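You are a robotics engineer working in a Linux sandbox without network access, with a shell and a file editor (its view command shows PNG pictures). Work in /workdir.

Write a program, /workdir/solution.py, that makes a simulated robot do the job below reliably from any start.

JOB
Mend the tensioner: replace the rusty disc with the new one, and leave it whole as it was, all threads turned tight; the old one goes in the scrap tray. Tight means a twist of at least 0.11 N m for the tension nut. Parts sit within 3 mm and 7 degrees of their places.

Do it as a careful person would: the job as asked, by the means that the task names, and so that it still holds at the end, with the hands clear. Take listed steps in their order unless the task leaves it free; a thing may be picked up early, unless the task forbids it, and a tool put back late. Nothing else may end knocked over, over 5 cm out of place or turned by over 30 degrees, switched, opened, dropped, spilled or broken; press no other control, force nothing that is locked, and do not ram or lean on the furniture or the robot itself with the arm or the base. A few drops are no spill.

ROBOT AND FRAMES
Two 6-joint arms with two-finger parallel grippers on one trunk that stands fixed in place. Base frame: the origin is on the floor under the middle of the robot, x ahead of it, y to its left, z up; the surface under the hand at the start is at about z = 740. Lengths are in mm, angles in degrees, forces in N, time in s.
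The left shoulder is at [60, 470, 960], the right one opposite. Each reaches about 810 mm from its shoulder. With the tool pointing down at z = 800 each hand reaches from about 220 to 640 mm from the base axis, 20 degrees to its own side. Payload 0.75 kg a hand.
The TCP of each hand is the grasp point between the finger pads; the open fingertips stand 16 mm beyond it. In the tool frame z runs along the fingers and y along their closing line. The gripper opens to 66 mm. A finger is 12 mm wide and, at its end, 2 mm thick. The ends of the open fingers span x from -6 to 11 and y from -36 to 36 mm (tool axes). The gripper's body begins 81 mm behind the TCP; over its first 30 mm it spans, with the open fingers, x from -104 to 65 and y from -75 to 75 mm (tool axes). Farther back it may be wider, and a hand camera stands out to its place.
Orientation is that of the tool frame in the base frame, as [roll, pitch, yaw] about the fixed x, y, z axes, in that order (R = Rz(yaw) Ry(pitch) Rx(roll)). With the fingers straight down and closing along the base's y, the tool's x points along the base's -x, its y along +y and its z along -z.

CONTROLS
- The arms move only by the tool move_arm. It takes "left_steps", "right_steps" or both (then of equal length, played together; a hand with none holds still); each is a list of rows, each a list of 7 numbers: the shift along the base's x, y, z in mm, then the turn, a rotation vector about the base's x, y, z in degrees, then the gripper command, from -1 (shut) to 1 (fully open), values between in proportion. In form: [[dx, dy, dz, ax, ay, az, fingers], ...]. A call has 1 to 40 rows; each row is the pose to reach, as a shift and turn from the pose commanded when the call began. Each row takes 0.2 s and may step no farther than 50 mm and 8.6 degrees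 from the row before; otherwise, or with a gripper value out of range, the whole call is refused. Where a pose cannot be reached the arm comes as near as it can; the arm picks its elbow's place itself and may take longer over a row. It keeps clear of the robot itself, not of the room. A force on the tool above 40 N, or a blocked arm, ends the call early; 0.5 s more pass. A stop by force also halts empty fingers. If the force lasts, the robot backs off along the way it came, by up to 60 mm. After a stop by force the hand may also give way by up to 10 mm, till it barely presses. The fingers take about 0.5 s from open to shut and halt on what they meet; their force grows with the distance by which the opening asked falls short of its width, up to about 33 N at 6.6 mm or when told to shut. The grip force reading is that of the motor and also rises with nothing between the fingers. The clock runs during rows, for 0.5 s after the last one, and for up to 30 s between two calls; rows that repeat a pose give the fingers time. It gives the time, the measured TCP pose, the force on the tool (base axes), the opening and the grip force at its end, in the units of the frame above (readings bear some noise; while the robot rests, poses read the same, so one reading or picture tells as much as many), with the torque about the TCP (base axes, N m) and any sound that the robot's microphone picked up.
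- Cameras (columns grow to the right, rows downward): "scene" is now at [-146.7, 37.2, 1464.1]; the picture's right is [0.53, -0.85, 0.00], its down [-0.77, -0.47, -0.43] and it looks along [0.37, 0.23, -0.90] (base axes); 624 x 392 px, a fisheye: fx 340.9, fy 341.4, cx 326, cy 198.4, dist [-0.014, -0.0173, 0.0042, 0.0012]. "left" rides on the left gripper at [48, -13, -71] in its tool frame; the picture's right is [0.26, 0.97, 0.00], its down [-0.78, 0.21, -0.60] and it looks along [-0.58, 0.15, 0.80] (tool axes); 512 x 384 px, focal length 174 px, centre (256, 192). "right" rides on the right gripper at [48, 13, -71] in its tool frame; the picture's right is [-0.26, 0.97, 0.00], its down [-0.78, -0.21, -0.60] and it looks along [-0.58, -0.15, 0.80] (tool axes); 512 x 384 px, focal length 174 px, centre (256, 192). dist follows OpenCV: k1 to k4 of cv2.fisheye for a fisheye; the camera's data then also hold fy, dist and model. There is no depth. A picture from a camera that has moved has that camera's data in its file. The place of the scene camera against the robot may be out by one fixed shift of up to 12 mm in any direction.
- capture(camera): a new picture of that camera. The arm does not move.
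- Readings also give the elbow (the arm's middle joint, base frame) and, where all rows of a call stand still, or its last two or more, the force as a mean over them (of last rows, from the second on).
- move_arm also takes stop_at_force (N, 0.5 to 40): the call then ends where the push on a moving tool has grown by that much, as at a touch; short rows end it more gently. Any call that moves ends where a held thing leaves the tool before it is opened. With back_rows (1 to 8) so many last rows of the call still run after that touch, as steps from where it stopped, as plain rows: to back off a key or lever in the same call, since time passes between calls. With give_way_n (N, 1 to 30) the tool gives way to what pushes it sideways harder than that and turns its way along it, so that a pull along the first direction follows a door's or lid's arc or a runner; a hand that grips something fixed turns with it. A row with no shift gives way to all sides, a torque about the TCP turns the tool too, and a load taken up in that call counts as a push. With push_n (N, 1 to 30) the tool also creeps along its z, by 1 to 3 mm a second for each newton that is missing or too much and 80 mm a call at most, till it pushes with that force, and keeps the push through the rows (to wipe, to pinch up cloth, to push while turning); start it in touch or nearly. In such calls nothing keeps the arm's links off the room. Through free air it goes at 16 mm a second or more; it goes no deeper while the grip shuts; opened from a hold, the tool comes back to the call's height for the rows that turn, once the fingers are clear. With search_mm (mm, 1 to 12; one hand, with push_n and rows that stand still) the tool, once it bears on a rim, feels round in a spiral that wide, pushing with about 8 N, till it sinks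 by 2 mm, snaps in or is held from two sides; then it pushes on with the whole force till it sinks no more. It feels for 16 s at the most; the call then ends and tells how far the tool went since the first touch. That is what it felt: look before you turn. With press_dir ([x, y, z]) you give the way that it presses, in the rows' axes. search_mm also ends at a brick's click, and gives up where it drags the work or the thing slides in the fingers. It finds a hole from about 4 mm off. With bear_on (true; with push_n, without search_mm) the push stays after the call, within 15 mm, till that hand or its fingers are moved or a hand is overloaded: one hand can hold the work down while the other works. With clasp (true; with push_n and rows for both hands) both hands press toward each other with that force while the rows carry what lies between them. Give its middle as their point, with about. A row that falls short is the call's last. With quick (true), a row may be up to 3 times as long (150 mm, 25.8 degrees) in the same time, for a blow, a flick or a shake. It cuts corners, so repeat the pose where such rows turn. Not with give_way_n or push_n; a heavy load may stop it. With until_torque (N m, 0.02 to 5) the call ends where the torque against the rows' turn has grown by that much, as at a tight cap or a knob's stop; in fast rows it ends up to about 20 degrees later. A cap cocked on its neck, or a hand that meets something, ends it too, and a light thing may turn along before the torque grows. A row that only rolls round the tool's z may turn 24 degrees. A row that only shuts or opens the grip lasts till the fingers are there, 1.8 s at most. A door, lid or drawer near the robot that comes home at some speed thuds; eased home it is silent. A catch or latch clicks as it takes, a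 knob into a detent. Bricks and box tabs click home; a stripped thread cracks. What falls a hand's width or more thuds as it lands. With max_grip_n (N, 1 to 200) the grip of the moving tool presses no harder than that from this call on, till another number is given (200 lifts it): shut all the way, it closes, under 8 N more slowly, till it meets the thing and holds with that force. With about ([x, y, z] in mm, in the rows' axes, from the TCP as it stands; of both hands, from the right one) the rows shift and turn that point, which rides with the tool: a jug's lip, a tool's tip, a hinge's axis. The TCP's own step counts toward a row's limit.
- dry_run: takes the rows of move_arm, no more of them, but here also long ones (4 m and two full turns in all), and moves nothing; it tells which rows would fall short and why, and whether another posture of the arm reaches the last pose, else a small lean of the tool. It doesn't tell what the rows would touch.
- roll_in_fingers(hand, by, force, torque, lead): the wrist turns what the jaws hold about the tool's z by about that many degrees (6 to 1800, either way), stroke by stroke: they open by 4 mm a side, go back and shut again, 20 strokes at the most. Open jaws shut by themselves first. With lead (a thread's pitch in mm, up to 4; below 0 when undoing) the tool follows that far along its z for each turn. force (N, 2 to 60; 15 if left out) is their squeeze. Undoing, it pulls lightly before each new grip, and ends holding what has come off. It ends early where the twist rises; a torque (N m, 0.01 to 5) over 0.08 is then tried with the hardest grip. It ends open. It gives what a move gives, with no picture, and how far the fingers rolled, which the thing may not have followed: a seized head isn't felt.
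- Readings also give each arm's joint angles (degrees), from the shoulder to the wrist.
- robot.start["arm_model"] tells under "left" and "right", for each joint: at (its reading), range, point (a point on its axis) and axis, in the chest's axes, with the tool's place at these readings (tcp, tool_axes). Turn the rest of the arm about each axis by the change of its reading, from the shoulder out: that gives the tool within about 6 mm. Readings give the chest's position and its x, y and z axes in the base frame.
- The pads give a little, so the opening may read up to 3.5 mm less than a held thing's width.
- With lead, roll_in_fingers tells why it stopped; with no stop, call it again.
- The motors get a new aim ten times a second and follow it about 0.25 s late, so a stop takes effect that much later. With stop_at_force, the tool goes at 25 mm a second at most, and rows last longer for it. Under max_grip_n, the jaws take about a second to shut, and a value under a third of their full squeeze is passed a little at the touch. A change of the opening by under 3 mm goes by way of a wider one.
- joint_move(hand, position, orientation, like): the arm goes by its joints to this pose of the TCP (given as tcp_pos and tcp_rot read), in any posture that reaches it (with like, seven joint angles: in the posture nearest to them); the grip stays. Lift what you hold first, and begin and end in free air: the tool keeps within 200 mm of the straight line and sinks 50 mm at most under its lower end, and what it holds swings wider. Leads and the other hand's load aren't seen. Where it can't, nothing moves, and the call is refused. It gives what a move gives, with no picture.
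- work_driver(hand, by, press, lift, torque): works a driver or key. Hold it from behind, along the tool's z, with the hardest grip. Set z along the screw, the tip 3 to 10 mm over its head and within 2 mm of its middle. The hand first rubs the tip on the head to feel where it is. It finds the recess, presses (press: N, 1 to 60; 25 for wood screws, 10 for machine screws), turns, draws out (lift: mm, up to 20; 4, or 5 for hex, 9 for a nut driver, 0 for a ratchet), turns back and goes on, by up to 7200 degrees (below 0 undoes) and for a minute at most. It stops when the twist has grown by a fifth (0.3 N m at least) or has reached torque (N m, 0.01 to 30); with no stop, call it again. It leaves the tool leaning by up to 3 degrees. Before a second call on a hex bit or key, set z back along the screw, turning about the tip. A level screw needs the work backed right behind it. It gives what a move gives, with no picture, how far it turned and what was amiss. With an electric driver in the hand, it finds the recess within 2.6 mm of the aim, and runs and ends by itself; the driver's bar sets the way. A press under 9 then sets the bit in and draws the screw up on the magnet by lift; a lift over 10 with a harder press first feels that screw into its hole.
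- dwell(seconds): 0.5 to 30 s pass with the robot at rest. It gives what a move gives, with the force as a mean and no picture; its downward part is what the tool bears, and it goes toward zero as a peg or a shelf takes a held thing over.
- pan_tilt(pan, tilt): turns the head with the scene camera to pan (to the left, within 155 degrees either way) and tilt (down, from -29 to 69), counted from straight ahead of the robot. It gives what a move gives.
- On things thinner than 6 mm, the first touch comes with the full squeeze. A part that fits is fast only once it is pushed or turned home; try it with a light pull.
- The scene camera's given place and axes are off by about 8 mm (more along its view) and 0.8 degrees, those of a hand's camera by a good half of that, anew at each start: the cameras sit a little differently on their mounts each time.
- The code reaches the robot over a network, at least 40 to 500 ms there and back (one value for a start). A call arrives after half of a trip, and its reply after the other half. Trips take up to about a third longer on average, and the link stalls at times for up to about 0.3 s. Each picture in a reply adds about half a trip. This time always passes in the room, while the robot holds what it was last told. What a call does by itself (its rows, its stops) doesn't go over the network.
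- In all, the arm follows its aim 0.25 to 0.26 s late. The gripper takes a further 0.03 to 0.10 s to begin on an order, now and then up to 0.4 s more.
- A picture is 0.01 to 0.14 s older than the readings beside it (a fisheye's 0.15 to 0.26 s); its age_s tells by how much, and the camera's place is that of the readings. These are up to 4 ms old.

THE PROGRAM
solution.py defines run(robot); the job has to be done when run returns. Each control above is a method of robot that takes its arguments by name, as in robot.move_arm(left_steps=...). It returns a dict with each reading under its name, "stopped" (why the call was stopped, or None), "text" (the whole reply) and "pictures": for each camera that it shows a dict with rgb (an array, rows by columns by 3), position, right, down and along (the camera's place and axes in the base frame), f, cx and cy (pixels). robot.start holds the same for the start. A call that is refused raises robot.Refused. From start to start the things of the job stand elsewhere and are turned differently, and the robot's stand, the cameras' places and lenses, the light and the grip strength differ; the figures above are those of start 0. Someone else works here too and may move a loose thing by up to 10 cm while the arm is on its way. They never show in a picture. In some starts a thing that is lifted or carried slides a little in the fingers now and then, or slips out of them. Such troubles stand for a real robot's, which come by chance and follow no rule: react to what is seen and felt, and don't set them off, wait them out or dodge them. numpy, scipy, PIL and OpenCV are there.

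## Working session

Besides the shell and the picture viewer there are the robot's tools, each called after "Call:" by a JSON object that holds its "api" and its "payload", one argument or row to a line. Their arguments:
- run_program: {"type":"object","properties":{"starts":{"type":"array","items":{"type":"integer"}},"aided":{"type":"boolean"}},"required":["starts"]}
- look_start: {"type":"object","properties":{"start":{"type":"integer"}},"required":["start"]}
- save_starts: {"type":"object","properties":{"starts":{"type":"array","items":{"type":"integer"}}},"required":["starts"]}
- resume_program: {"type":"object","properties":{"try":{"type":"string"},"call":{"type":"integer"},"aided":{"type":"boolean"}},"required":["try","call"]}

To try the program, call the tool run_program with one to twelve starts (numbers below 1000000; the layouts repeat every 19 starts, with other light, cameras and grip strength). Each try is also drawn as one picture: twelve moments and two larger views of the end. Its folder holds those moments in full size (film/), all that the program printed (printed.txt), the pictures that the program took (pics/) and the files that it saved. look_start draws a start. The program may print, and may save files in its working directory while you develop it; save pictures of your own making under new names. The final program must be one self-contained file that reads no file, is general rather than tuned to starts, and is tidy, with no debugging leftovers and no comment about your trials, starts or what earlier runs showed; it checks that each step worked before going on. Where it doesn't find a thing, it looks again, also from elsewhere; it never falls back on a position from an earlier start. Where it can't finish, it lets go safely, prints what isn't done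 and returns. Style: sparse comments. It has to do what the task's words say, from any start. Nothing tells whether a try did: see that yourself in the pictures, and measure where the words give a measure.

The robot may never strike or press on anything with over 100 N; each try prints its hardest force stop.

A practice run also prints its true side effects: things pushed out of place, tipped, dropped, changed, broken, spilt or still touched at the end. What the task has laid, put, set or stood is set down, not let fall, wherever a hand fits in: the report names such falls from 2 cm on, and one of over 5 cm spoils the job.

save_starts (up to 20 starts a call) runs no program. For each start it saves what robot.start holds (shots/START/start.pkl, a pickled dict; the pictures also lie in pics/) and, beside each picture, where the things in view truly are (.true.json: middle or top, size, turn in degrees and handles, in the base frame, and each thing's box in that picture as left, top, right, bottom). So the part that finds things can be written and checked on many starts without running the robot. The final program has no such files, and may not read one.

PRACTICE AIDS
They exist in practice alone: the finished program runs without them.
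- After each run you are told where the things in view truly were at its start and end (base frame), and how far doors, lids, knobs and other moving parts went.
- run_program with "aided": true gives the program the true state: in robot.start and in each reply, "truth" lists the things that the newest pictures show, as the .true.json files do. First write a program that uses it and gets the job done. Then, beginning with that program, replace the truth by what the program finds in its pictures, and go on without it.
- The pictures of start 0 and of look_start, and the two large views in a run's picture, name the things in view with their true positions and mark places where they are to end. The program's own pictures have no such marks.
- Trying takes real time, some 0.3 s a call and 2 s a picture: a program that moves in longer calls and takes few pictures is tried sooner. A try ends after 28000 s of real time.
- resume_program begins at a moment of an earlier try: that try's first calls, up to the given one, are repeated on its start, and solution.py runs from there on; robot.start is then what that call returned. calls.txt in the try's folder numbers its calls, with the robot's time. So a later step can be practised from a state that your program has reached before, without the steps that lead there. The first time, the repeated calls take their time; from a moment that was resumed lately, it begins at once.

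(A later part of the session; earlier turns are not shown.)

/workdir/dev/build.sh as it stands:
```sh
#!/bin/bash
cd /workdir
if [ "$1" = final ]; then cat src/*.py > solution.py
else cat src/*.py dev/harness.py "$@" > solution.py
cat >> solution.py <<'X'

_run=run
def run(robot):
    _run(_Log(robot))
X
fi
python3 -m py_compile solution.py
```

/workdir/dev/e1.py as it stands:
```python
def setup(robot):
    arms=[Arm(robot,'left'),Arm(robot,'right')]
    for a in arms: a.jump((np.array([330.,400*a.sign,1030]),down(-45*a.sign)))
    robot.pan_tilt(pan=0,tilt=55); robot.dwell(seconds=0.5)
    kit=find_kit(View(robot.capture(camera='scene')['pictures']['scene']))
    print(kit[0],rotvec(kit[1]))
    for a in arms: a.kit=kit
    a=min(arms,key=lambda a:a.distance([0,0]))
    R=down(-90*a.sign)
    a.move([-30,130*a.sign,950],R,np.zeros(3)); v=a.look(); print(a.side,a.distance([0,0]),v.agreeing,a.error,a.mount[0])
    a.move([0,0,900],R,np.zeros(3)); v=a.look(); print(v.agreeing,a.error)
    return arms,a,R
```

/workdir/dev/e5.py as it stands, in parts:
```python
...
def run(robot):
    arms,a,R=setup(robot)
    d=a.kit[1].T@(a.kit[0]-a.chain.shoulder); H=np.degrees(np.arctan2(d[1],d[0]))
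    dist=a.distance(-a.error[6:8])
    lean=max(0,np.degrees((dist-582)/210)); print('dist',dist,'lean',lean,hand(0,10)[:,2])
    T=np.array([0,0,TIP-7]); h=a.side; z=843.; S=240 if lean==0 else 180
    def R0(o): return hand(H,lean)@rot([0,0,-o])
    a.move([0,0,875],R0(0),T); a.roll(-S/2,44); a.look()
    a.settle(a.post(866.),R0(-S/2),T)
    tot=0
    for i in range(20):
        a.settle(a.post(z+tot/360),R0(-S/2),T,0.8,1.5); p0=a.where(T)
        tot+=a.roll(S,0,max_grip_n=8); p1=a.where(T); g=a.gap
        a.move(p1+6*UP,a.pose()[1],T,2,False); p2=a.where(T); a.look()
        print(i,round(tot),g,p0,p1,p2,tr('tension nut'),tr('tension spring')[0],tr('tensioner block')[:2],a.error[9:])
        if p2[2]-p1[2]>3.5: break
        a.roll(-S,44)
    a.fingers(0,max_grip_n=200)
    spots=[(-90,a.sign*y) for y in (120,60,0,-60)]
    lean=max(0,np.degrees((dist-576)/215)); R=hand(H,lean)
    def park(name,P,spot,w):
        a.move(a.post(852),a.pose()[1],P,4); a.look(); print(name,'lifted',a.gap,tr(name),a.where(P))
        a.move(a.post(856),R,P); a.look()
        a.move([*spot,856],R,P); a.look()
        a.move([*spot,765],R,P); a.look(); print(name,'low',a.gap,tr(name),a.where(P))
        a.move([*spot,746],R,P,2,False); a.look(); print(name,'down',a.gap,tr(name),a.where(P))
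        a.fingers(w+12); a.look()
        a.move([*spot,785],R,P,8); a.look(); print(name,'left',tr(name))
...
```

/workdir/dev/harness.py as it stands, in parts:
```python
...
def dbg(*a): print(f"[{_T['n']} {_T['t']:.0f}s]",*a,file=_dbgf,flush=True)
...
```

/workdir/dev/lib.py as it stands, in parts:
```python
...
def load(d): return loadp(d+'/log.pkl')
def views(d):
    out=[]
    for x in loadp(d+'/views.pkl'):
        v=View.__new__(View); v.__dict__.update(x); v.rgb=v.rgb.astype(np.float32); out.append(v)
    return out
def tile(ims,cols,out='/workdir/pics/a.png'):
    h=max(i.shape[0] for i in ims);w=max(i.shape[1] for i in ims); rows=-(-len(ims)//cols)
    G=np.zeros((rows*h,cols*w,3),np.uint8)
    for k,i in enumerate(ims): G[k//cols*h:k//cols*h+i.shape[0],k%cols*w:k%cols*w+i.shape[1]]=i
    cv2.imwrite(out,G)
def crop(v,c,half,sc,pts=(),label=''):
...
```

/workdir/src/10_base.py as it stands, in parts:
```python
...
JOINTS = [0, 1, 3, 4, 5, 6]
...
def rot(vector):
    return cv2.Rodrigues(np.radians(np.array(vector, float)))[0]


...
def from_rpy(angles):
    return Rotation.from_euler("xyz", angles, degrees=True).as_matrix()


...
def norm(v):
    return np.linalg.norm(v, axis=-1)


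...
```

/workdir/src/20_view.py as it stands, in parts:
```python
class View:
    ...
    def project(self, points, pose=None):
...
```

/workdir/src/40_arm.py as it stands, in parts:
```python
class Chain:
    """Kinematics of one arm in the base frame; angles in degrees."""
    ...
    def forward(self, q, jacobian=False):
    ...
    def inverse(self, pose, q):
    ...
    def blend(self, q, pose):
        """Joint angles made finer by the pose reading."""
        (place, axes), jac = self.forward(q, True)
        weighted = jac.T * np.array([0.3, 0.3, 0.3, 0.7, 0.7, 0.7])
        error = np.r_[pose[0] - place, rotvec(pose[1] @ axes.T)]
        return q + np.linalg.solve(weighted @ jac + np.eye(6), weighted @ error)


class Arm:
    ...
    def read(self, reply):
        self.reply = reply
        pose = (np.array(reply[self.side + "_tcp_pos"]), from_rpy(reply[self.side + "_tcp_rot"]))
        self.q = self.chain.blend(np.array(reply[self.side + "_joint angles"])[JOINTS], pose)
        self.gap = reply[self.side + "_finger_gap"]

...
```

```bash
cd /workdir && grep -n "" runs/013_start16/dbg.txt | sed -n '48,72p' | sed 's/(array(//; s/  */ /g' | cut -c1-230; echo; grep -n "" runs/013_start9/dbg.txt | sed -n '22,38p' | sed 's/(array(//; s/  */ /g' | cut -c1-260
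```

```text
48:[70 127s] mv l 20 tcp [ -2.9 1. 864.9] err [-1.5 2.1 -7.6] dq [ 0.02 -0.88 0.2 0.12 -0.03 -119.46] miss [-0.05 0.53 0.5 0.1 -0.16 -0.01] F [2.8, -2.5, -7.8] g 30.9
49:[71 127s] look left 107 tcp [ -2.16 2.54 864.75] shift [ 0.74 1.56 -0.19] tilt [-0.46 0.99] gap 30.9 block [-1.69 1.62 -3.15] [ -3., 2., 796.]), -95.0, 1)
50:[72 130s] mv l 8 tcp [-91.4 122.5 863.6] err [-1.4 2.5 -8.9] dq [ -0.3 -28.68 47.98 0.24 -20.37 -0.35] miss [-0.17 1.15 0.22 0.25 -0.11 -0.52] F [3.7, -7.3, -11.2] g 30.9
51:[73 130s] look left 89 tcp [-93.29 120.76 865.15] shift [-1.93 -1.71 1.54] tilt [-1. 0.94] gap 30.9 block [-1.7 1.58 -3.14] [-94., 120., 795.]), 171.0, 0)
52:[74 131s] ! move_arm stopped in row 6 (left hand): the force on the tool passed its limit at 53 N (the readings are from after the stop); the commanded pose is now the measured one ['stops so far: 1, the hardest at 53 N', 'stop
53:[74 131s] mv l 5 tcp [-90. 115.4 830.1] err [-0. -4.6 48.6] dq [ -0.21 9.79 3.84 -0.24 -14.98 0.13] miss [ 0.16 -6.13 -1.57 0.66 6.87 -0.41] F [-3.8, 4.8, -6.8] g 24.8
54:[75 131s] look left 88 tcp [-90.29 115.38 829.81] shift [-0.29 -0.03 -0.29] tilt [ 0.15 -0.94] gap 24.8 block [-1.71 1.57 -3.14] [-95., 121., 795.]), 171.0, 0)
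55:[76 132s] ! joint_move None ['stops so far: 1, the hardest at 53 N']
56:[77 136s] ! move_arm stopped in row 15 (left hand): the force on the tool passed its limit at 47 N (the readings are from after the stop); the commanded pose is now the measured one ['stops so far: 2, the hardest at 53 N', 'sto
57:[77 136s] mv l 34 tcp [-88.2 113.4 825.8] err [ 1.8 -6.6 63.3] dq [-0.22 8.76 1.7 -0.6 -9.63 0.31] miss [ 0.18 -8.63 -0.9 0.57 7.17 -0.27] F [-0.8, -1.1, 1.9] g 24.2
58:[78 136s] look left 90 tcp [-88.45 113.49 825.5 ] shift [-0.25 0.13 -0.31] tilt [ 1.24 -2.17] gap 24.2 block [-1.72 1.57 -3.14] [-94., 121., 795.]), 171.0, 0)
59:[79 137s] ! joint_move None ['stops so far: 2, the hardest at 53 N']
60:[80 138s] ! move_arm None ['stops so far: 2, the hardest at 53 N']
61:[81 138s] look left 89 tcp [-89.04 113.14 825.59] shift [ 0.1 0.05 -0.19] tilt [ 1.22 -2.26] gap 44.3 block [-1.72 1.56 -3.14] [-94., 121., 795.]), 171.0, 0)
62:[82 140s] ! move_arm None ['stops so far: 2, the hardest at 53 N']
63:[82 140s] mv l 4 tcp [-88.3 119.6 802.7] err [ 1.7 -0.4 1.2] dq [-0.28 3.4 0.1 -0.6 -0.97 0.29] miss [-0.06 -0.17 -0.01 -0.25 -0.24 0.09] F [-0.7, 1.2, -2.6] g 44.3
64:[83 140s] look left 46 tcp [-88.51 119.45 802.58] shift [-0.21 -0.16 -0.14] tilt [ 0.37 -0.27] gap 44.3 block [-1.72 1.57 -3.14] [-94., 121., 795.]), 171.0, 0)
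65:[84 142s] ! move_arm None ['stops so far: 2, the hardest at 53 N']
66:[84 142s] mv l 4 tcp [-88.4 118.3 877.9] err [ 1.6 -1.7 1.4] dq [ 0.06 -8.35 -3.79 0.16 12.57 -0.1 ] miss [-0.11 -0.07 -0.2 0.21 -0.27 -0.37] F [4.2, -5.0, -2.7] g 44.3
67:[85 144s] ! move_arm None ['stops so far: 2, the hardest at 53 N']
68:[86 146s] ! move_arm None ['stops so far: 2, the hardest at 53 N']
69:[86 146s] mv l 8 tcp [ 0.4 -0.4 873.2] err [0.3 0.4 3.2] dq [ 0.67 29. -48.31 -0.16 19.84 0.9 ] miss [-0.03 -0.33 -0. -0.07 0.19 -0.29] F [-9.8, 12.0, -3.6] g 28.6
70:[87 146s] look left 100 tcp [ 0.31 -0.7 873.11] shift [-0.1 -0.31 -0.07] tilt [ 0.33 -0.14] gap 28.6 block [-1.72 1.56 -3.14] [-94., 121., 795.]), 171.0, 0)
71:[88 148s] ! move_arm None ['stops so far: 2, the hardest at 53 N']
72:[88 148s] mv l 2 tcp [ 1.2 0.3 833.4] err [ 1.1 1.2 -3.6] dq [-0.03 2.44 2.51 0.17 -4.63 0.4 ] miss [-0.19 0.36 0.04 0.07 -0.2 -0.19] F [5.5, -6.7, -1.4] g 28.6

22:[33 55s] ! move_arm stopped in row 6 (right hand): the force on the tool passed its limit at 40 N (the readings are from after the stop); the commanded pose is now the measured one ['stops so far: 1, the hardest at 40 N', 'stopped in row 6 (right hand): the
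23:[33 55s] mv r 3 tcp [ 0.5 -3.4 855. ] err [-0. -0. -1.6] dq [-0. -0.18 -0.79 0. 0.97 -0. ] miss [-0. 0.01 0.28 0. -0.3 -0.2 ] F [6.2, 8.1, 2.9] g 31.3
24:[34 55s] look right 144 tcp [ 0.25 -1.48 854.8 ] shift [-0.2 1.94 -0.2 ] tilt [2.22 2.49] gap 31.3 block [ 0.54 -1.07 -0.15] [ 0., 0., 795.]), -90.0, 0)
25:[35 56s] ! joint_move None ['stops so far: 1, the hardest at 40 N']
26:[36 58s] ! move_arm None ['stops so far: 1, the hardest at 40 N']
27:[37 60s] ! move_arm None ['stops so far: 1, the hardest at 40 N']
28:[37 60s] mv r 4 tcp [ -1.4 -4.7 855.3] err [ -1.5 -3.2 -13.2] dq [ 0.16 -0.71 -1.17 -0.01 1.28 0.16] miss [-0.05 0.82 0.89 -0.12 -0.38 0.01] F [19.3, 24.0, -2.2] g 30.3
29:[38 60s] look right 147 tcp [ -1.83 -2.66 855.13] shift [-0.46 2.09 -0.14] tilt [1.83 1.88] gap 30.3 block [-1.64 -2.27 -0.74] [ -2., -1., 795.]), -91.0, 0)
30:[39 62s] ! move_arm stopped in row 5 (right hand): the force on the tool passed its limit at 40 N (the readings are from after the stop); the commanded pose is now the measured one ['stops so far: 2, the hardest at 40 N', 'stopped in row 5 (right hand): the
31:[39 62s] mv r 16 tcp [ -1.3 -5.2 855.2] err [ 1. -1.5 -17.2] dq [-0.12 -4.45 5.4 0.29 -3.47 89.92] miss [ -0.14 3.99 -4.54 -0.1 3.22 -78.59] F [-22.4, -26.3, -6.7] g 30.2
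32:[40 62s] look right 125 tcp [ -1.88 -3.09 855.11] shift [-0.57 2.08 -0.07] tilt [1.78 2.12] gap 30.2 block [-1.66 -2.32 -0.85] [ -2., -1., 795.]), -91.0, 0)
33:[41 62s] ! joint_move None ['stops so far: 2, the hardest at 40 N']
34:[42 64s] ! move_arm stopped in row 3 (right hand): the force on the tool passed its limit at 40 N (the readings are from after the stop); the commanded pose is now the measured one ['stops so far: 3, the hardest at 40 N', 'stopped in row 3 (right hand): the
35:[42 64s] mv r 14 tcp [ -3.9 -8.8 855.3] err [ 86.7 112.6 -17.1] dq [ -0.96 -35.3 60.6 0.2 -27.68 77.54] miss [ 0.72 33.32 -56.81 -0.11 26.08 -74.99] F [-4.8, -7.3, -1.1] g 30.5
36:[43 64s] look right 123 tcp [ -4.4 -6.91 855.25] shift [-0.48 1.93 -0.06] tilt [1.73 2.22] gap 30.5 block [-4.25 -2.31 -1. ] [ -5., -5., 795.]), -91.0, 0)
37:[44 65s] ! joint_move None ['stops so far: 3, the hardest at 40 N']
38:[45 68s] ! move_arm stopped in row 12 (right hand): the force on the tool passed its limit at 40 N (the readings are from after the stop); the commanded pose is now the measured one ['stops so far: 4, the hardest at 40 N', 'stopped in row 12 (right hand): t
```

```bash
cd /workdir
sed -i "s/if p2\[2\]-p1\[2\]>3.5: break/if tr('tension nut')[0][2]>843+tot\/360+2: break/; s/(dist-582)\/210/(dist-576)\/210/; s/(dist-576)\/215/(dist-572)\/215/" dev/e5.py && dev/build.sh dev/e1.py dev/e5.py
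```

```text
(no output)
```

Call:
{"api": "run_program", "payload": {
  "starts": [16,9],
  "aided": true
}}

```text
start 16: the program ran to its end; ended at 272 s after 183 calls; force stops 0; side effects: none; picture: runs/014_start16/film.png
truly, at the start (base frame, mm): disc middle [426.0, 169.0, 753.0], turned -64.0 degrees; spring cup middle [390.0, 40.0, 814.0], turned -90.0 degrees; tension spring middle [390.0, 40.0, 826.0], turned -90.0 degrees; tension nut middle [390.0, 40.0, 843.0], turned -90.0 degrees; rusty disc middle [390.0, 40.0, 803.0], turned -90.0 degrees; scrap top [390.0, -95.0, 752.0], turned -90.0 degrees; scrap tray middle [390.0, -95.0, 759.0], turned -90.0 degrees; tensioner block middle [390.0, 40.0, 795.0], turned -90.0 degrees; service board middle [360.0, 40.0, 744.0], turned -90.0 degrees; tensioner leaflet middle [680.0, -35.0, 873.0], turned -90.0 degrees
truly, at the end (base frame, mm): disc middle [426.0, 169.0, 753.0], turned -64.0 degrees; spring cup middle [299.0, 42.0, 754.0], turned -89.0 degrees; tension spring middle [301.0, 98.0, 757.0], turned -88.0 degrees; tension nut middle [300.0, 160.0, 756.0], turned 102.0 degrees; rusty disc middle [301.0, -22.0, 753.0], turned -89.0 degrees; scrap top [390.0, -95.0, 752.0], turned -90.0 degrees; tensioner block middle [390.0, 39.0, 795.0], turned -90.0 degrees; service board middle [360.0, 40.0, 744.0], turned -90.0 degrees; scrap tray middle [390.0, -95.0, 759.0], turned -90.0 degrees; embroidery hoop middle [554.0, 239.0, 744.0], turned -20.0 degrees; tensioner leaflet middle [680.0, -35.0, 873.0], turned -90.0 degrees; linen square middle [643.0, -473.0, 753.0], its own corners [[509.0, -340.0, 753.0], [517.0, -597.0, 759.0], [760.0, -598.0, 753.0], [754.0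, -342.0, 759.0]], 100% lying open; wool pressing mat middle [640.0, -470.0, 746.0], turned -90.0 degrees; lint roller middle [510.0, 460.0, 766.0], turned -85.0 degrees
1.0 [ -0.91  -1.58 845.15] [ -0.76  -2.45 847.07] [ -0.93  -2.28 851.32] (array([  0.,   0., 845.]), 124.0, 0) [  0.   0. 826.] (array([  0.,   0., 795.]), -90.0) [-0.31 -1.02  0.18]
4 1197 31.1 [  0.16  -1.2  846.25] [ -0.83  -2.08 846.48] [ -0.67  -1.83 850.55] (array([  0.,   0., 846.]), -4.0, 0) [  0.   0. 826.] (array([  0.,   0., 795.]), -90.0) [-0.26 -1.02  0.12]
5 1436 31.2 [ -0.07  -1.67 847.17] [ -0.85  -2.01 847.73] [ -0.64  -2.48 854.04] (array([  0.,  -1., 847.]), -125.0, 0) [  0.  -1. 826.] (array([  0.,  -1., 795.]), -90.0) [-0.12 -1.01  0.23]
6 1675 31.6 [  0.1   -0.69 848.  ] [ -0.39  -1.6  848.64] [ -0.4   -1.34 850.41] (array([  0.,  -1., 847.]), 111.0, 0) [  0.   0. 826.] (array([  0.,  -1., 795.]), -90.0) [-0.14 -1.    0.22]
7 1914 30.9 [  0.33  -1.07 848.34] [ -0.4   -2.25 848.96] [ -0.35  -2.44 852.56] (array([  0.,  -1., 848.]), -12.0, 0) [  1.  -1. 826.] (array([  0.,  -1., 795.]), -90.0) [ 0.06 -0.98  0.09]
8 2154 31.1 [  0.11  -1.15 848.36] [  0.05  -1.8  850.16] [ -0.13  -2.45 856.82] (array([  1.,  -1., 856.]), -139.0, 1) [  1.  -1. 826.] (array([  0.,  -1., 795.]), -90.0) [ 0.04 -0.97  0.17]
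tension nut lifted 30.1 (array([ -1.,   0., 858.]), -139.0, 1) [ -1.17  -0.56 850.77]
tension nut low 30.1 (array([-91., 120., 772.]), 102.0, 0) [-91.24 119.87 763.44]
tension nut down 30.1 (array([-90., 121., 757.]), 102.0, 0) [-90.48 121.08 748.28]
tension nut left (array([-90., 120., 756.]), 102.0, 0)
tension spring gripped 15.5 [ 3.17 -0.27 20.13]
tension spring lifted 15.5 (array([  0.,   0., 861.]), -89.0, 1) [ -0.44   0.03 852.12]
tension spring low 15.5 (array([-90.,  60., 775.]), -88.0, 0) [-90.68  60.44 764.94]
tension spring down 15.5 (array([-89.,  58., 758.]), -88.0, 0) [-89.83  58.63 747.9 ]
tension spring left (array([-89.,  58., 757.]), -88.0, 0)
spring cup gripped 24.5 [ 3.84  0.51 21.04]
spring cup lifted 24.5 (array([  1.,  -2., 861.]), -89.0, 0) [  0.64  -1.36 852.59]
spring cup low 24.5 (array([-89.,   1., 772.]), -89.0, 0) [-89.12   0.8  763.05]
spring cup down 24.5 (array([-91.,   2., 754.]), -89.0, 0) [-91.23   2.45 744.46]
spring cup left (array([-91.,   2., 754.]), -89.0, 0)
rusty disc gripped 32.3 [ 3.4   0.79 17.16]
rusty disc lifted 32.3 (array([  0.,  -1., 858.]), -89.0, 0) [  0.68  -0.3  852.94]
rusty disc low 32.3 (array([-91., -61., 772.]), -89.0, 0) [-90.25 -60.17 766.17]
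rusty disc down 32.3 (array([-91., -61., 754.]), -89.0, 0) [-90.13 -60.19 748.68]
rusty disc left (array([-89., -62., 753.]), -89.0, 0)

start 9: the program ran to its end; ended at 291 s after 198 calls; force stops 3, the hardest at 43 N; side effects: none; picture: runs/014_start9/film.png
truly, at the start (base frame, mm): disc middle [345.0, 97.0, 753.0], turned 2.0 degrees; spring cup middle [440.0, -10.0, 814.0], turned -90.0 degrees; tension nut middle [440.0, -10.0, 843.0], turned -90.0 degrees; rusty disc middle [440.0, -10.0, 803.0], turned -90.0 degrees; scrap top [440.0, -145.0, 752.0], turned -90.0 degrees; tensioner block middle [440.0, -10.0, 795.0], turned -90.0 degrees; service board middle [410.0, -10.0, 744.0], turned -90.0 degrees; scrap tray middle [440.0, -145.0, 759.0], turned -90.0 degrees; embroidery hoop middle [604.0, 189.0, 744.0], turned -20.0 degrees; lint roller middle [560.0, 410.0, 766.0], turned -85.0 degrees
truly, at the end (base frame, mm): disc middle [345.0, 98.0, 753.0], turned 2.0 degrees; spring cup middle [341.0, -67.0, 754.0], turned -92.0 degrees; tension spring middle [342.0, -66.0, 766.0], turned -86.0 degrees; tension nut middle [350.0, -129.0, 756.0], turned 151.0 degrees; rusty disc middle [392.0, -13.0, 803.0], turned 166.0 degrees; scrap top [440.0, -145.0, 752.0], turned -90.0 degrees; tensioner block middle [392.0, -14.0, 795.0], turned -85.0 degrees; service board middle [410.0, -9.0, 744.0], turned -90.0 degrees; scrap tray middle [440.0, -145.0, 759.0], turned -90.0 degrees; lint roller middle [560.0, 410.0, 766.0], turned -85.0 degrees; tensioner leaflet middle [730.0, -85.0, 873.0], turned -90.0 degrees; embroidery hoop middle [604.0, 189.0, 744.0], turned -20.0 degrees; sponge middle [650.0, 360.0, 756.0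]
.69  -3.36 847.29] [  1.28  -4.27 845.77] [  0.19  -5.61 848.92] (array([  0.,  -3., 847.]), 59.0, 1) [ -1.  -3. 827.] (array([  0.,  -2., 795.]), -89.0) [ 0.25 -2.65  0.93]
7 1435 31.3 [  0.44  -2.63 847.18] [  1.33  -4.85 847.47] [  0.29  -5.78 848.47] (array([ -1.,  -2., 847.]), -120.0, 1) [ -1.  -2. 827.] (array([ -1.,  -2., 795.]), -89.0) [ 0.09 -2.32  0.85]
8 1614 30.9 [  0.14  -2.03 847.29] [  1.5   -4.5  847.32] [  0.46  -5.55 848.83] (array([ -1.,  -2., 848.]), 62.0, 1) [ -1.  -2. 827.] (array([ -1.,  -2., 795.]), -89.0) [ 0.2  -2.75  0.8 ]
9 1793 30.9 [  0.4   -2.38 847.14] [  1.22  -5.4  845.83] [  0.65  -5.6  846.45] (array([ -1.,  -2., 848.]), -119.0, 0) [ -1.  -2. 826.] (array([ -1.,  -2., 795.]), -89.0) [ 0.12 -2.88  0.72]
10 1972 31.6 [  0.67  -2.91 848.96] [  1.42  -5.36 849.87] [  0.48  -6.01 850.87] (array([ -1.,  -2., 849.]), 60.0, 0) [ -2.  -2. 826.] (array([ -1.,  -2., 795.]), -89.0) [ 0.17 -3.07  0.73]
11 2151 31.1 [  0.59  -2.94 848.63] [  1.67  -5.13 849.86] [  2.06  -5.47 857.85] (array([  0.,  -2., 857.]), -120.0, 3) [  0.  -2. 826.] (array([  0.,  -2., 795.]), -89.0) [ 0.89 -3.08  1.35]
tension nut lifted 30.6 (array([  0.,  -1., 859.]), -119.0, 3) [  1.31  -1.68 852.01]
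tension nut low 30.6 (array([ -90., -118.,  773.]), 152.0, 6) [ -90.44 -117.68  764.96]
tension nut down 30.4 (array([ -90., -120.,  757.]), 151.0, 5) [ -90.47 -119.88  748.73]
tension nut left (array([ -90., -120.,  756.]), 151.0, 0)
tension spring gripped 23.5 [ 4.06  0.13 19.41]
tension spring lifted 23.5 (array([  2.,  -1., 862.]), -87.0, 1) [  1.75  -1.61 852.64]
tension spring low 23.5 (array([-89., -59., 775.]), -87.0, 2) [-89.99 -60.24 764.52]
tension spring down 23.5 (array([-89., -57., 766.]), -88.0, 0) [-88.79 -58.43 754.3 ]
tension spring left (array([-89., -57., 766.]), -88.0, 0)
spring cup gripped 5.5 [ 4.34 -0.44 18.95]
spring cup lifted 5.5 (array([-89., -57., 754.]), -94.0, 0) [ -2.78  -7.57 828.47]
spring cup low 5.6 (array([-99., -57., 754.]), -92.0, 0) [-50.77  -2.2  807.32]
spring cup down 5.5 (array([-99., -57., 754.]), -92.0, 0) [-50.63  -1.55 807.68]
spring cup left (array([-99., -57., 754.]), -92.0, 0)
rusty disc gripped 0.3 [ 4.8  -1.16 15.96]
rusty disc lifted 0.3 (array([-51.,   0., 803.]), 167.0, 0) [ 12.52   0.72 854.23]
rusty disc low 0.3 (array([-51.,   0., 803.]), 167.0, 0) [-91.27  59.79 761.65]
rusty disc down 0.3 (array([-51.,   0., 803.]), 167.0, 0) [-90.13  63.81 754.83]
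rusty disc left (array([-48.,  -4., 803.]), 166.0, 0)
```

```bash
cd /workdir && cat > dev/d.sh <<'E'
#!/bin/bash
# d.sh run from to : dbg lines by call number
awk -v a=$2 -v b=$3 '{n=substr($1,2)+0; if(n>=a&&n<=b)print}' /workdir/runs/$1/dbg.txt | sed 's/(array(//g; s/  */ /g; s/\[ /[/g' | cut -c1-${4:-200}
E
chmod +x dev/d.sh; grep -n "gap 23.5" runs/014_start9/dbg.txt | head -1 | cut -c1-20; grep -n "gap 24.5" runs/014_start16/dbg.txt | head -1| cut -c1-20; grep "stopped in" runs/014_start9/dbg.txt | cut -c1-120; n=$(grep "gap 23.5" runs/014_start9/dbg.txt | head -1 | sed 's/\[\([0-9]*\).*/\1/'); dev/d.sh 014_start9 $((n-8)) $((n+2)) | grep -v '!'; n=$(grep "gap 24.5" runs/014_start16/dbg.txt | head -1 | sed 's/\[\([0-9]*\).*/\1/'); dev/d.sh 014_start16 $((n-8)) $((n+2))
```

```text
87:[120 193s] look r
102:[132 208s] look 
[148 228s]   ! move_arm stopped in row 5 (right hand): the force on the tool passed its limit at 40 N (the readings are 
[151 230s]   ! move_arm stopped in row 4 (right hand): the force on the tool passed its limit at 40 N (the readings are 
[156 240s]   ! move_arm stopped in row 29 (right hand): the force on the tool passed its limit at 43 N (the readings are
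[112 184s] mv r 1 tcp [0.5 -3. 833.7] err [-0.6 -1.2 -3.6] dq [0.02 0.06 0. 0. 0.25 0. ] miss [0.04 0.27 0.13 -0.21 0.05 0.01] F [5.7, 6.7, -2.3] g 29.4
[113 186s] mv r 1 tcp [1.8 -1.8 837.9] err [0.8 0. 0.7] dq [0.04 -0.34 0. 0. -0.16 0. ] miss [-0.03 -0.16 0.2 -0.11 -0.31 0.08] F [14.1, 16.3, 0.9] g 29.4
[114 187s] mv r 1 tcp [0.2 -1.8 835.1] err [-0.8 0. -2.1] dq [0.06 0.06 0. 0. 0.13 0. ] miss [0.09 -0.04 0.49 -0.09 -0.45 -0.01] F [0.7, 1.3, -2.4] g 29.4
[115 189s] mv r 1 tcp [1.2 -0.6 840.1] err [0.3 1.2 2.9] dq [-0.06 -0.2 0. 0. 0. 0. ] miss [0.05 -0.29 0.04 0. -0.18 0.14] F [7.8, 10.3, 0.3] g 29.4
[116 190s] mv r 1 tcp [0.6 -1.9 836.1] err [-0.3 -0.1 -1.1] dq [-0.05 0.27 0. 0. 0.15 0. ] miss [0.02 0.1 0.01 -0.01 -0. -0.01] F [4.4, 5.9, -1.2] g 29.4
[117 191s] mv r 1 tcp [0.9 -1.6 836.5] err [0. 0.2 -0.7] dq [-0.01 -0.1 0. 0. -0. 0. ] miss [0.03 0.08 -0.01 -0.06 -0.08 0.01] F [3.1, 6.6, -0.9] g 29.4
[118 191s] look right 93 tcp [1.34 -1.37 836.43] shift [0.42 0.23 -0.08] tilt [4.5 4.85] gap 29.4 block [0.65 -2.87 1.29] [0., -2., 795.]), -89.0, 0)
[120 193s] look right 92 tcp [1.82 -1.58 836.75] shift [0.81 0.19 -0.16] tilt [4.53 4.84] gap 23.5 block [0.74 -3.02 1.3 ] [0., -2., 795.]), -89.0, 0)
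[121 196s] mv r 9 tcp [1.5 -1.1 872.4] err [-0.4 0.5 0.6] dq [-0. -1.56 -3.74 0.01 5.3 -0.04] miss [0.06 -0.04 -0.04 -0. 0.02 0.02] F [11.5, 14.5, 2.8] g 23.5
[122 196s] look right 96 tcp [2.73 -0.25 872.4 ] shift [1.27 0.86 0.04] tilt [4.79 5.06] gap 23.5 block [0.73 -2.6 1.31] [0., -2., 795.]), -89.0, 0)
[125 202s] mv l 6 tcp [2.2 -2.9 866.6] err [-0.1 0.5 -0.9] dq [-4.19 21.7 -36.28 0.03 14.32 -4.17] miss [-0.01 -0.01 0.19 -0.05 -0.12 -0.05] F [1.4, -1.6, -0.9] g 38.4
[126 202s] look left 147 tcp [2.33 -3.49 867.04] shift [0.09 -0.59 0.44] tilt [-0. -0.08] gap 38.4 block [0.42 -0.75 0.17] [0., -1., 795.]), -90.0, 0)
[127 204s] mv l 3 tcp [2. -2.4 822. ] err [-0.3 0.8 -3.5] dq [0. 2.59 3.27 -0.05 -5.79 0.23] miss [-0. 0.26 0.19 -0.06 -0.23 0.18] F [12.2, -14.5, -0.6] g 38.4
[128 205s] mv l 1 tcp [1.7 -3.2 824.2] err [-0.5 -0.1 -1.3] dq [0.03 -0.36 0. 0. 0.04 0. ] miss [0.04 0.33 -0.38 0.02 0.39 0.02] F [12.8, -15.7, -1.7] g 38.4
[129 206s] mv l 1 tcp [2.3 -3.7 825.2] err [0. -0.5 -0.3] dq [-0.05 -0.14 0. 0. -0.01 0. ] miss [0.03 0.09 -0.12 -0.01 -0. -0. ] F [7.9, -11.0, -0.8] g 38.4
[130 206s] look left 102 tcp [2.5 -3.41 825.35] shift [0.21 0.25 0.14] tilt [-0.05 0.07] gap 38.4 block [0.55 -0.13 0.2 ] [0., -1., 795.]), -90.0, 0)
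[132 208s] look left 114 tcp [2.82 -3.32 829.02] shift [0.04 0.23 -0.02] tilt [-0.26 0.28] gap 24.5 block [0.77 0.13 0.34] [0., -1., 795.]), -90.0, 0)
[133 211s] mv l 11 tcp [2.5 -4.3 873.3] err [-0.3 -0.9 0.3] dq [0. -2.62 -3.65 -0. 6.27 0. ] miss [0.13 0.09 -0.22 -0.14 0.08 0.03] F [9.5, -11.3, -0.1] g 24.5
[134 211s] look left 126 tcp [2.61 -4.79 873.62] shift [0.08 -0.53 0.32] tilt [-0.08 0.21] gap 24.5 block [0.63 -0.55 0.52] [0., -1., 795.]), -90.0, 0)
```

```bash
cd /workdir && cat > /tmp/a.py <<'E'
exec(open('dev/lib.py').read())
for run,side in (('014_start16','left'),('014_start9','right')):
    L=load('runs/'+run)
    ch=Chain(L[0][2]['arm_model'][side],np.round(L[0][2]['chest position']))
    cmd=None;q=None
    for i,(n,k,o) in enumerate(L):
        if n=='joint_move' and k['hand']==side: cmd=(np.array(k['position']),from_rpy(k['orientation']))
        if n=='move_arm':
            r=np.array(k[side+'_steps'][-1]); cmd=(cmd[0]+r[:3],rot(r[3:6])@cmd[1])
        if side+'_tcp_pos' not in o: continue
        q1=ch.blend(np.array(o[side+'_joint angles'])[JOINTS],(np.array(o[side+'_tcp_pos']),from_rpy(o[side+'_tcp_rot'])))
        if n=='move_arm':
            R=np.array(k[side+'_steps'])
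            if np.ptp(R[:,:6],axis=0).max()<1e-6:
                print(run,i,'g',R[-1,6].round(2),'dq',q1-q,'dp',ch.forward(q1)[0]-ch.forward(q)[0],'q-cmd before',q-ch.inverse(cmd,q),'q3',q[2].round())
        q=q1
E
python3 /tmp/a.py | sed 's/  */ /g'
```

```text
014_start16 83 g -1.0 dq [-0.01 -0.02 0.14 -0.02 -0.17 -0. ] dp [ 0.13 0.15 -0.51] q-cmd before [-0.03 1.53 0.44 -0.01 0.01 -0.01] q3 57.0
014_start16 94 g 0.33 dq [ 0.19 0. -0.04 -0.15 -0.27 0.16] dp [ 0.05 -1.58 0.09] q-cmd before [-0.01 1.16 0.36 -0.08 0.05 -0.01] q3 110.0
014_start16 99 g -0.12 dq [ 0.06 -0.02 0.03 -0.11 -0.01 0.11] dp [-0.12 0. 0.04] q-cmd before [-0.01 1.18 0.22 -0.04 -0. -0.01] q3 105.0
014_start16 107 g -1.0 dq [-0.02 0. -0.04 -0.01 0.06 -0.01] dp [0.17 0.12 0.21] q-cmd before [ 0.01 1.65 0.21 -0.08 0.01 0. ] q3 59.0
014_start16 119 g -0.12 dq [ 0.01 -0.01 -0.03 -0.17 0. 0.11] dp [0.49 0.03 0.19] q-cmd before [-0.03 1.28 0.37 -0.08 -0.1 -0.01] q3 96.0
014_start16 124 g 0.15 dq [-0.01 -0.01 -0.05 -0.27 0.35 -0.01] dp [0.31 1.27 0.38] q-cmd before [-0.02 1.3 0.4 -0.04 -0.16 -0.02] q3 91.0
014_start16 131 g -1.0 dq [-0. 0.07 -0.85 -0. 1. -0.01] dp [ 0.41 -0.42 3.62] q-cmd before [-0.02 1.62 0.49 -0.07 -0.17 -0.01] q3 58.0
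014_start16 143 g 0.15 dq [-0.03 -0.02 0.01 -0.02 -0.09 -0.01] dp [ 0.4 -0.12 0.09] q-cmd before [ 0. 1.61 0.26 -0.08 -0.18 -0.02] q3 80.0
014_start16 148 g 0.39 dq [ 0.01 -0.01 -0.03 -0.09 0.17 0.01] dp [-0. 0.51 0.21] q-cmd before [-0.02 1.53 0.33 -0.04 -0.2 -0.02] q3 75.0
014_start16 160 g -1.0 dq [-0.01 0.01 -0.02 -0.01 -0.01 -0.01] dp [0.18 0.01 0. ] q-cmd before [-0.01 1.68 0.35 -0.08 -0.2 -0.04] q3 59.0
014_start16 172 g 0.39 dq [ 0.02 0.02 -0.63 -0.08 0.28 0.01] dp [ 1.19 -2.16 2.81] q-cmd before [-0.02 1.6 0.46 -0.07 -0.11 -0.03] q3 60.0
014_start16 177 g 1.0 dq [ 0.01 0.02 0.1 -0.1 -0.11 0.01] dp [ 0.2 0.21 -0.69] q-cmd before [-0.01 1.6 0.47 -0.04 -0.15 -0.04] q3 54.0
014_start9 91 g -1.0 dq [-0.01 -0.01 0.02 0.06 -0.06 -0.01] dp [0. 0.21 0.08] q-cmd before [-0.17 1.7 0.54 -0.03 0.08 -0.13] q3 43.0
014_start9 102 g 0.33 dq [ 0.04 -0. -0.01 0.38 -0.13 -0.29] dp [-0.51 1.12 0.11] q-cmd before [-0.02 1.17 0.47 0.01 0.11 -0.08] q3 103.0
014_start9 107 g -0.12 dq [-0. -0.03 0.02 -0. 0.12 -0. ] dp [-0.29 -0.38 0.09] q-cmd before [-0.02 1.25 0.32 -0.01 0.02 -0.07] q3 98.0
014_start9 119 g -1.0 dq [ 0.01 -0.04 -0. -0.09 -0.04 0.02] dp [0.29 0.07 0.43] q-cmd before [-0.02 1.62 0.37 0.03 0.28 -0.1 ] q3 46.0
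014_start9 131 g -0.12 dq [ 0.01 0.01 -0.03 -0. -0.11 0. ] dp [0.28 0.47 0.11] q-cmd before [-0.02 1.29 0.45 -0.02 0.18 -0.02] q3 89.0
014_start9 136 g 0.15 dq [-0. -0.01 -0.02 -0. 0. -0. ] dp [0.09 0.09 0.19] q-cmd before [-0.03 1.33 0.4 -0.04 0. -0.01] q3 84.0
014_start9 144 g -1.0 dq [ 0.02 -0.25 0.04 -0.1 0.02 0.22] dp [0.32 0.2 2.41] q-cmd before [-0.02 1.57 0.47 0. 0.17 -0.01] q3 46.0
014_start9 159 g 0.15 dq [-0.01 -0.05 0.01 -0.02 -0.2 0. ] dp [0.51 0.56 0.61] q-cmd before [-0.09 1.45 0.53 -0.03 0.12 0.02] q3 71.0
014_start9 164 g 0.39 dq [ 0.08 -0.03 0.07 0.02 -0.05 0.03] dp [-0.76 0.29 -0.09] q-cmd before [-0.12 1.44 0.33 -0.14 0.05 -0.04] q3 66.0
014_start9 175 g -1.0 dq [ 0.1 0.02 0.02 -0.01 -0.47 0.06] dp [ 0.19 1.81 -0.1 ] q-cmd before [-0.11 1.54 0.59 -0.09 0.04 -0.01] q3 42.0
014_start9 187 g 0.39 dq [ 1.03 0. -0.2 0.66 -0.21 0.08] dp [-10.62 7.62 1.1 ] q-cmd before [-0. 1.54 0.58 -0.04 0.21 -0.03] q3 47.0
014_start9 192 g 1.0 dq [-0.01 -0. -0.01 -0.01 -0.1 -0. ] dp [0.29 0.29 0.1 ] q-cmd before [-0.04 1.62 0.41 -0.06 0.06 -0.03] q3 39.0
```

```bash
cd /workdir && cat > /tmp/a.py <<'E'
exec(open('dev/lib.py').read())
V=views('runs/014_start16')
ims=[]
for name in ('tension nut','tension spring','spring cup','rusty disc'):
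    vs=[v for v in V if v.n>=82 and norm(v.truth[name][0]-(v.tool[0]+v.tool[1]@[2,0,20]))<30 and (v.truth[name][0][2]>850 or v.truth[name][0][0]<-20)]
    print(name,[v.n for v in vs])
    for v in [vs[-7],vs[-5],vs[-4],vs[-2],vs[-1]]:
        ims.append(crop(v,v.project(v.truth[name][0]),45,3,label=f'{v.n}'))
tile(ims,5)
E
python3 /tmp/a.py
```

```text
tension nut [82, 85, 87, 89, 91, 93, 95, 97]
tension spring [110, 112, 114, 116, 118, 120, 122]
spring cup [134, 136, 138, 140, 142, 144]Traceback (most recent call last):
  File "/tmp/a.py", line 7, in <module>
    for v in [vs[-7],vs[-5],vs[-4],vs[-2],vs[-1]]:
              ~~^^^^
IndexError: list index out of range
```

View /workdir/pics/a.png

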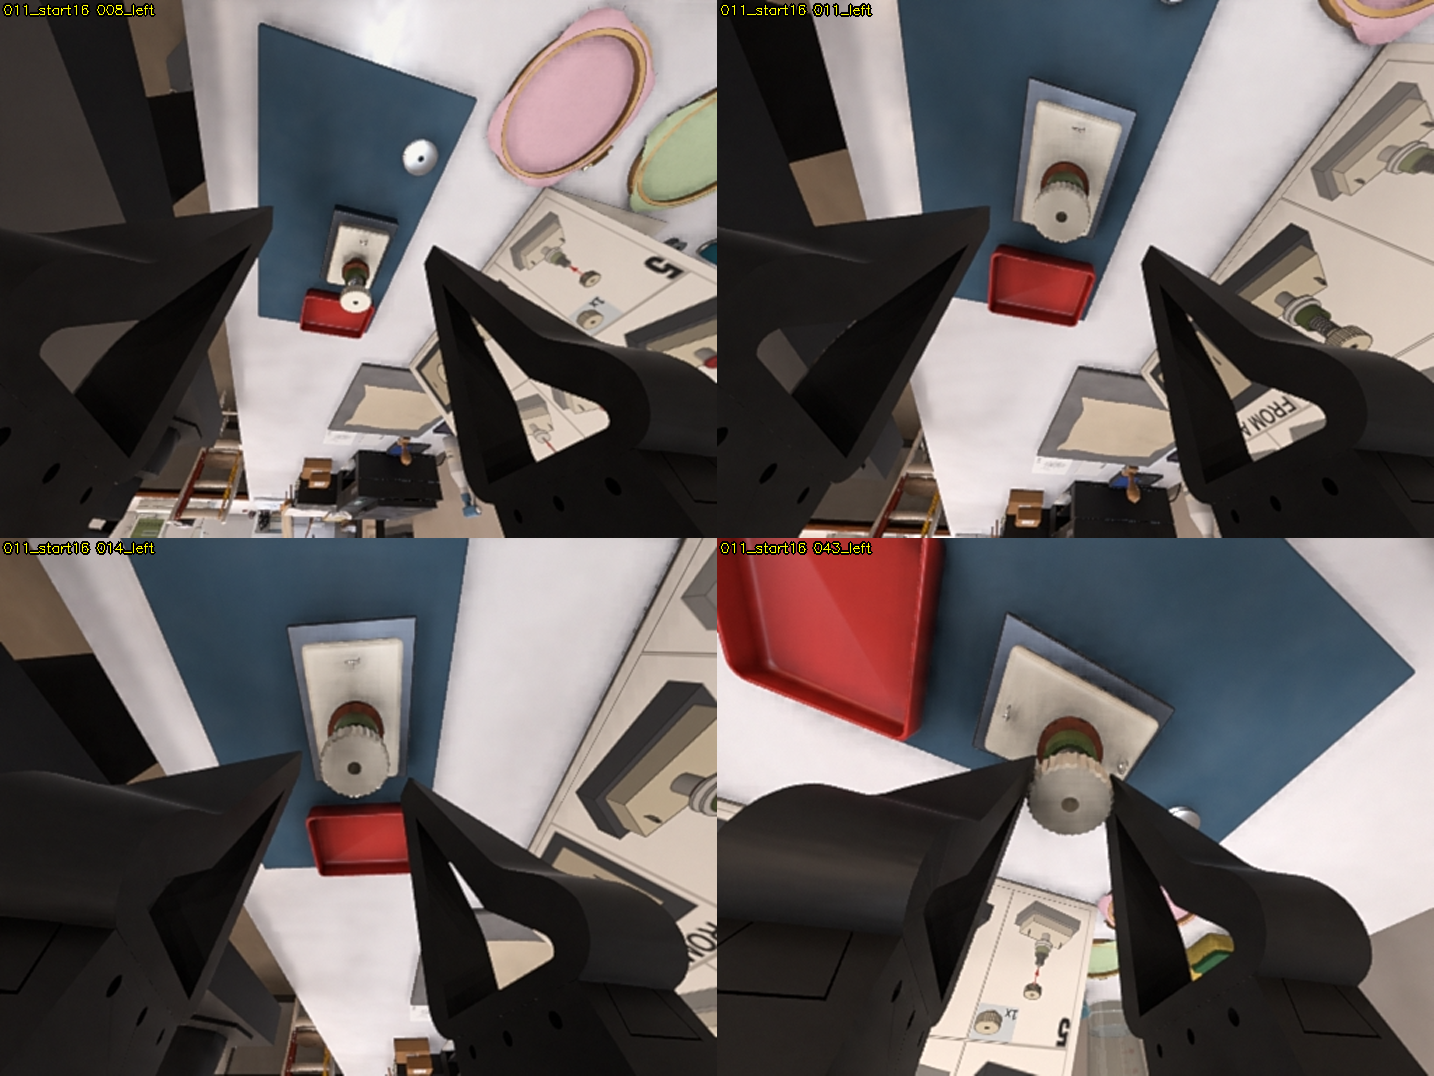

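```bash
cd /workdir && cat > /tmp/a.py <<'E'
exec(open('dev/lib.py').read())
V={v.n:v for v in views('runs/014_start16')}
ims=[]
for name,ns in (('tension nut',(87,89,91,95,97)),('tension spring',(112,114,116,120,122)),('spring cup',(136,138,140,144,146)),('rusty disc',(165,167,169,173,175))):
    for n in ns:
        v=V[n]; ims.append(crop(v,v.project(v.truth[name][0]),45,3,label=f'{v.n}'))
for n in (179,181):
    v=V[n]; ims.append(crop(v,v.project(np.array([0,0,825.])),45,3,label=f'{v.n}'))
for n in (7,85,183):
    v=V[n]; ims.append(crop(v,v.project(v.truth['disc'][0]),22,6,label=f'{v.n}'))
tile(ims,5)
E
rm pics/a.png; python3 /tmp/a.py
```

```text
(no output)
```

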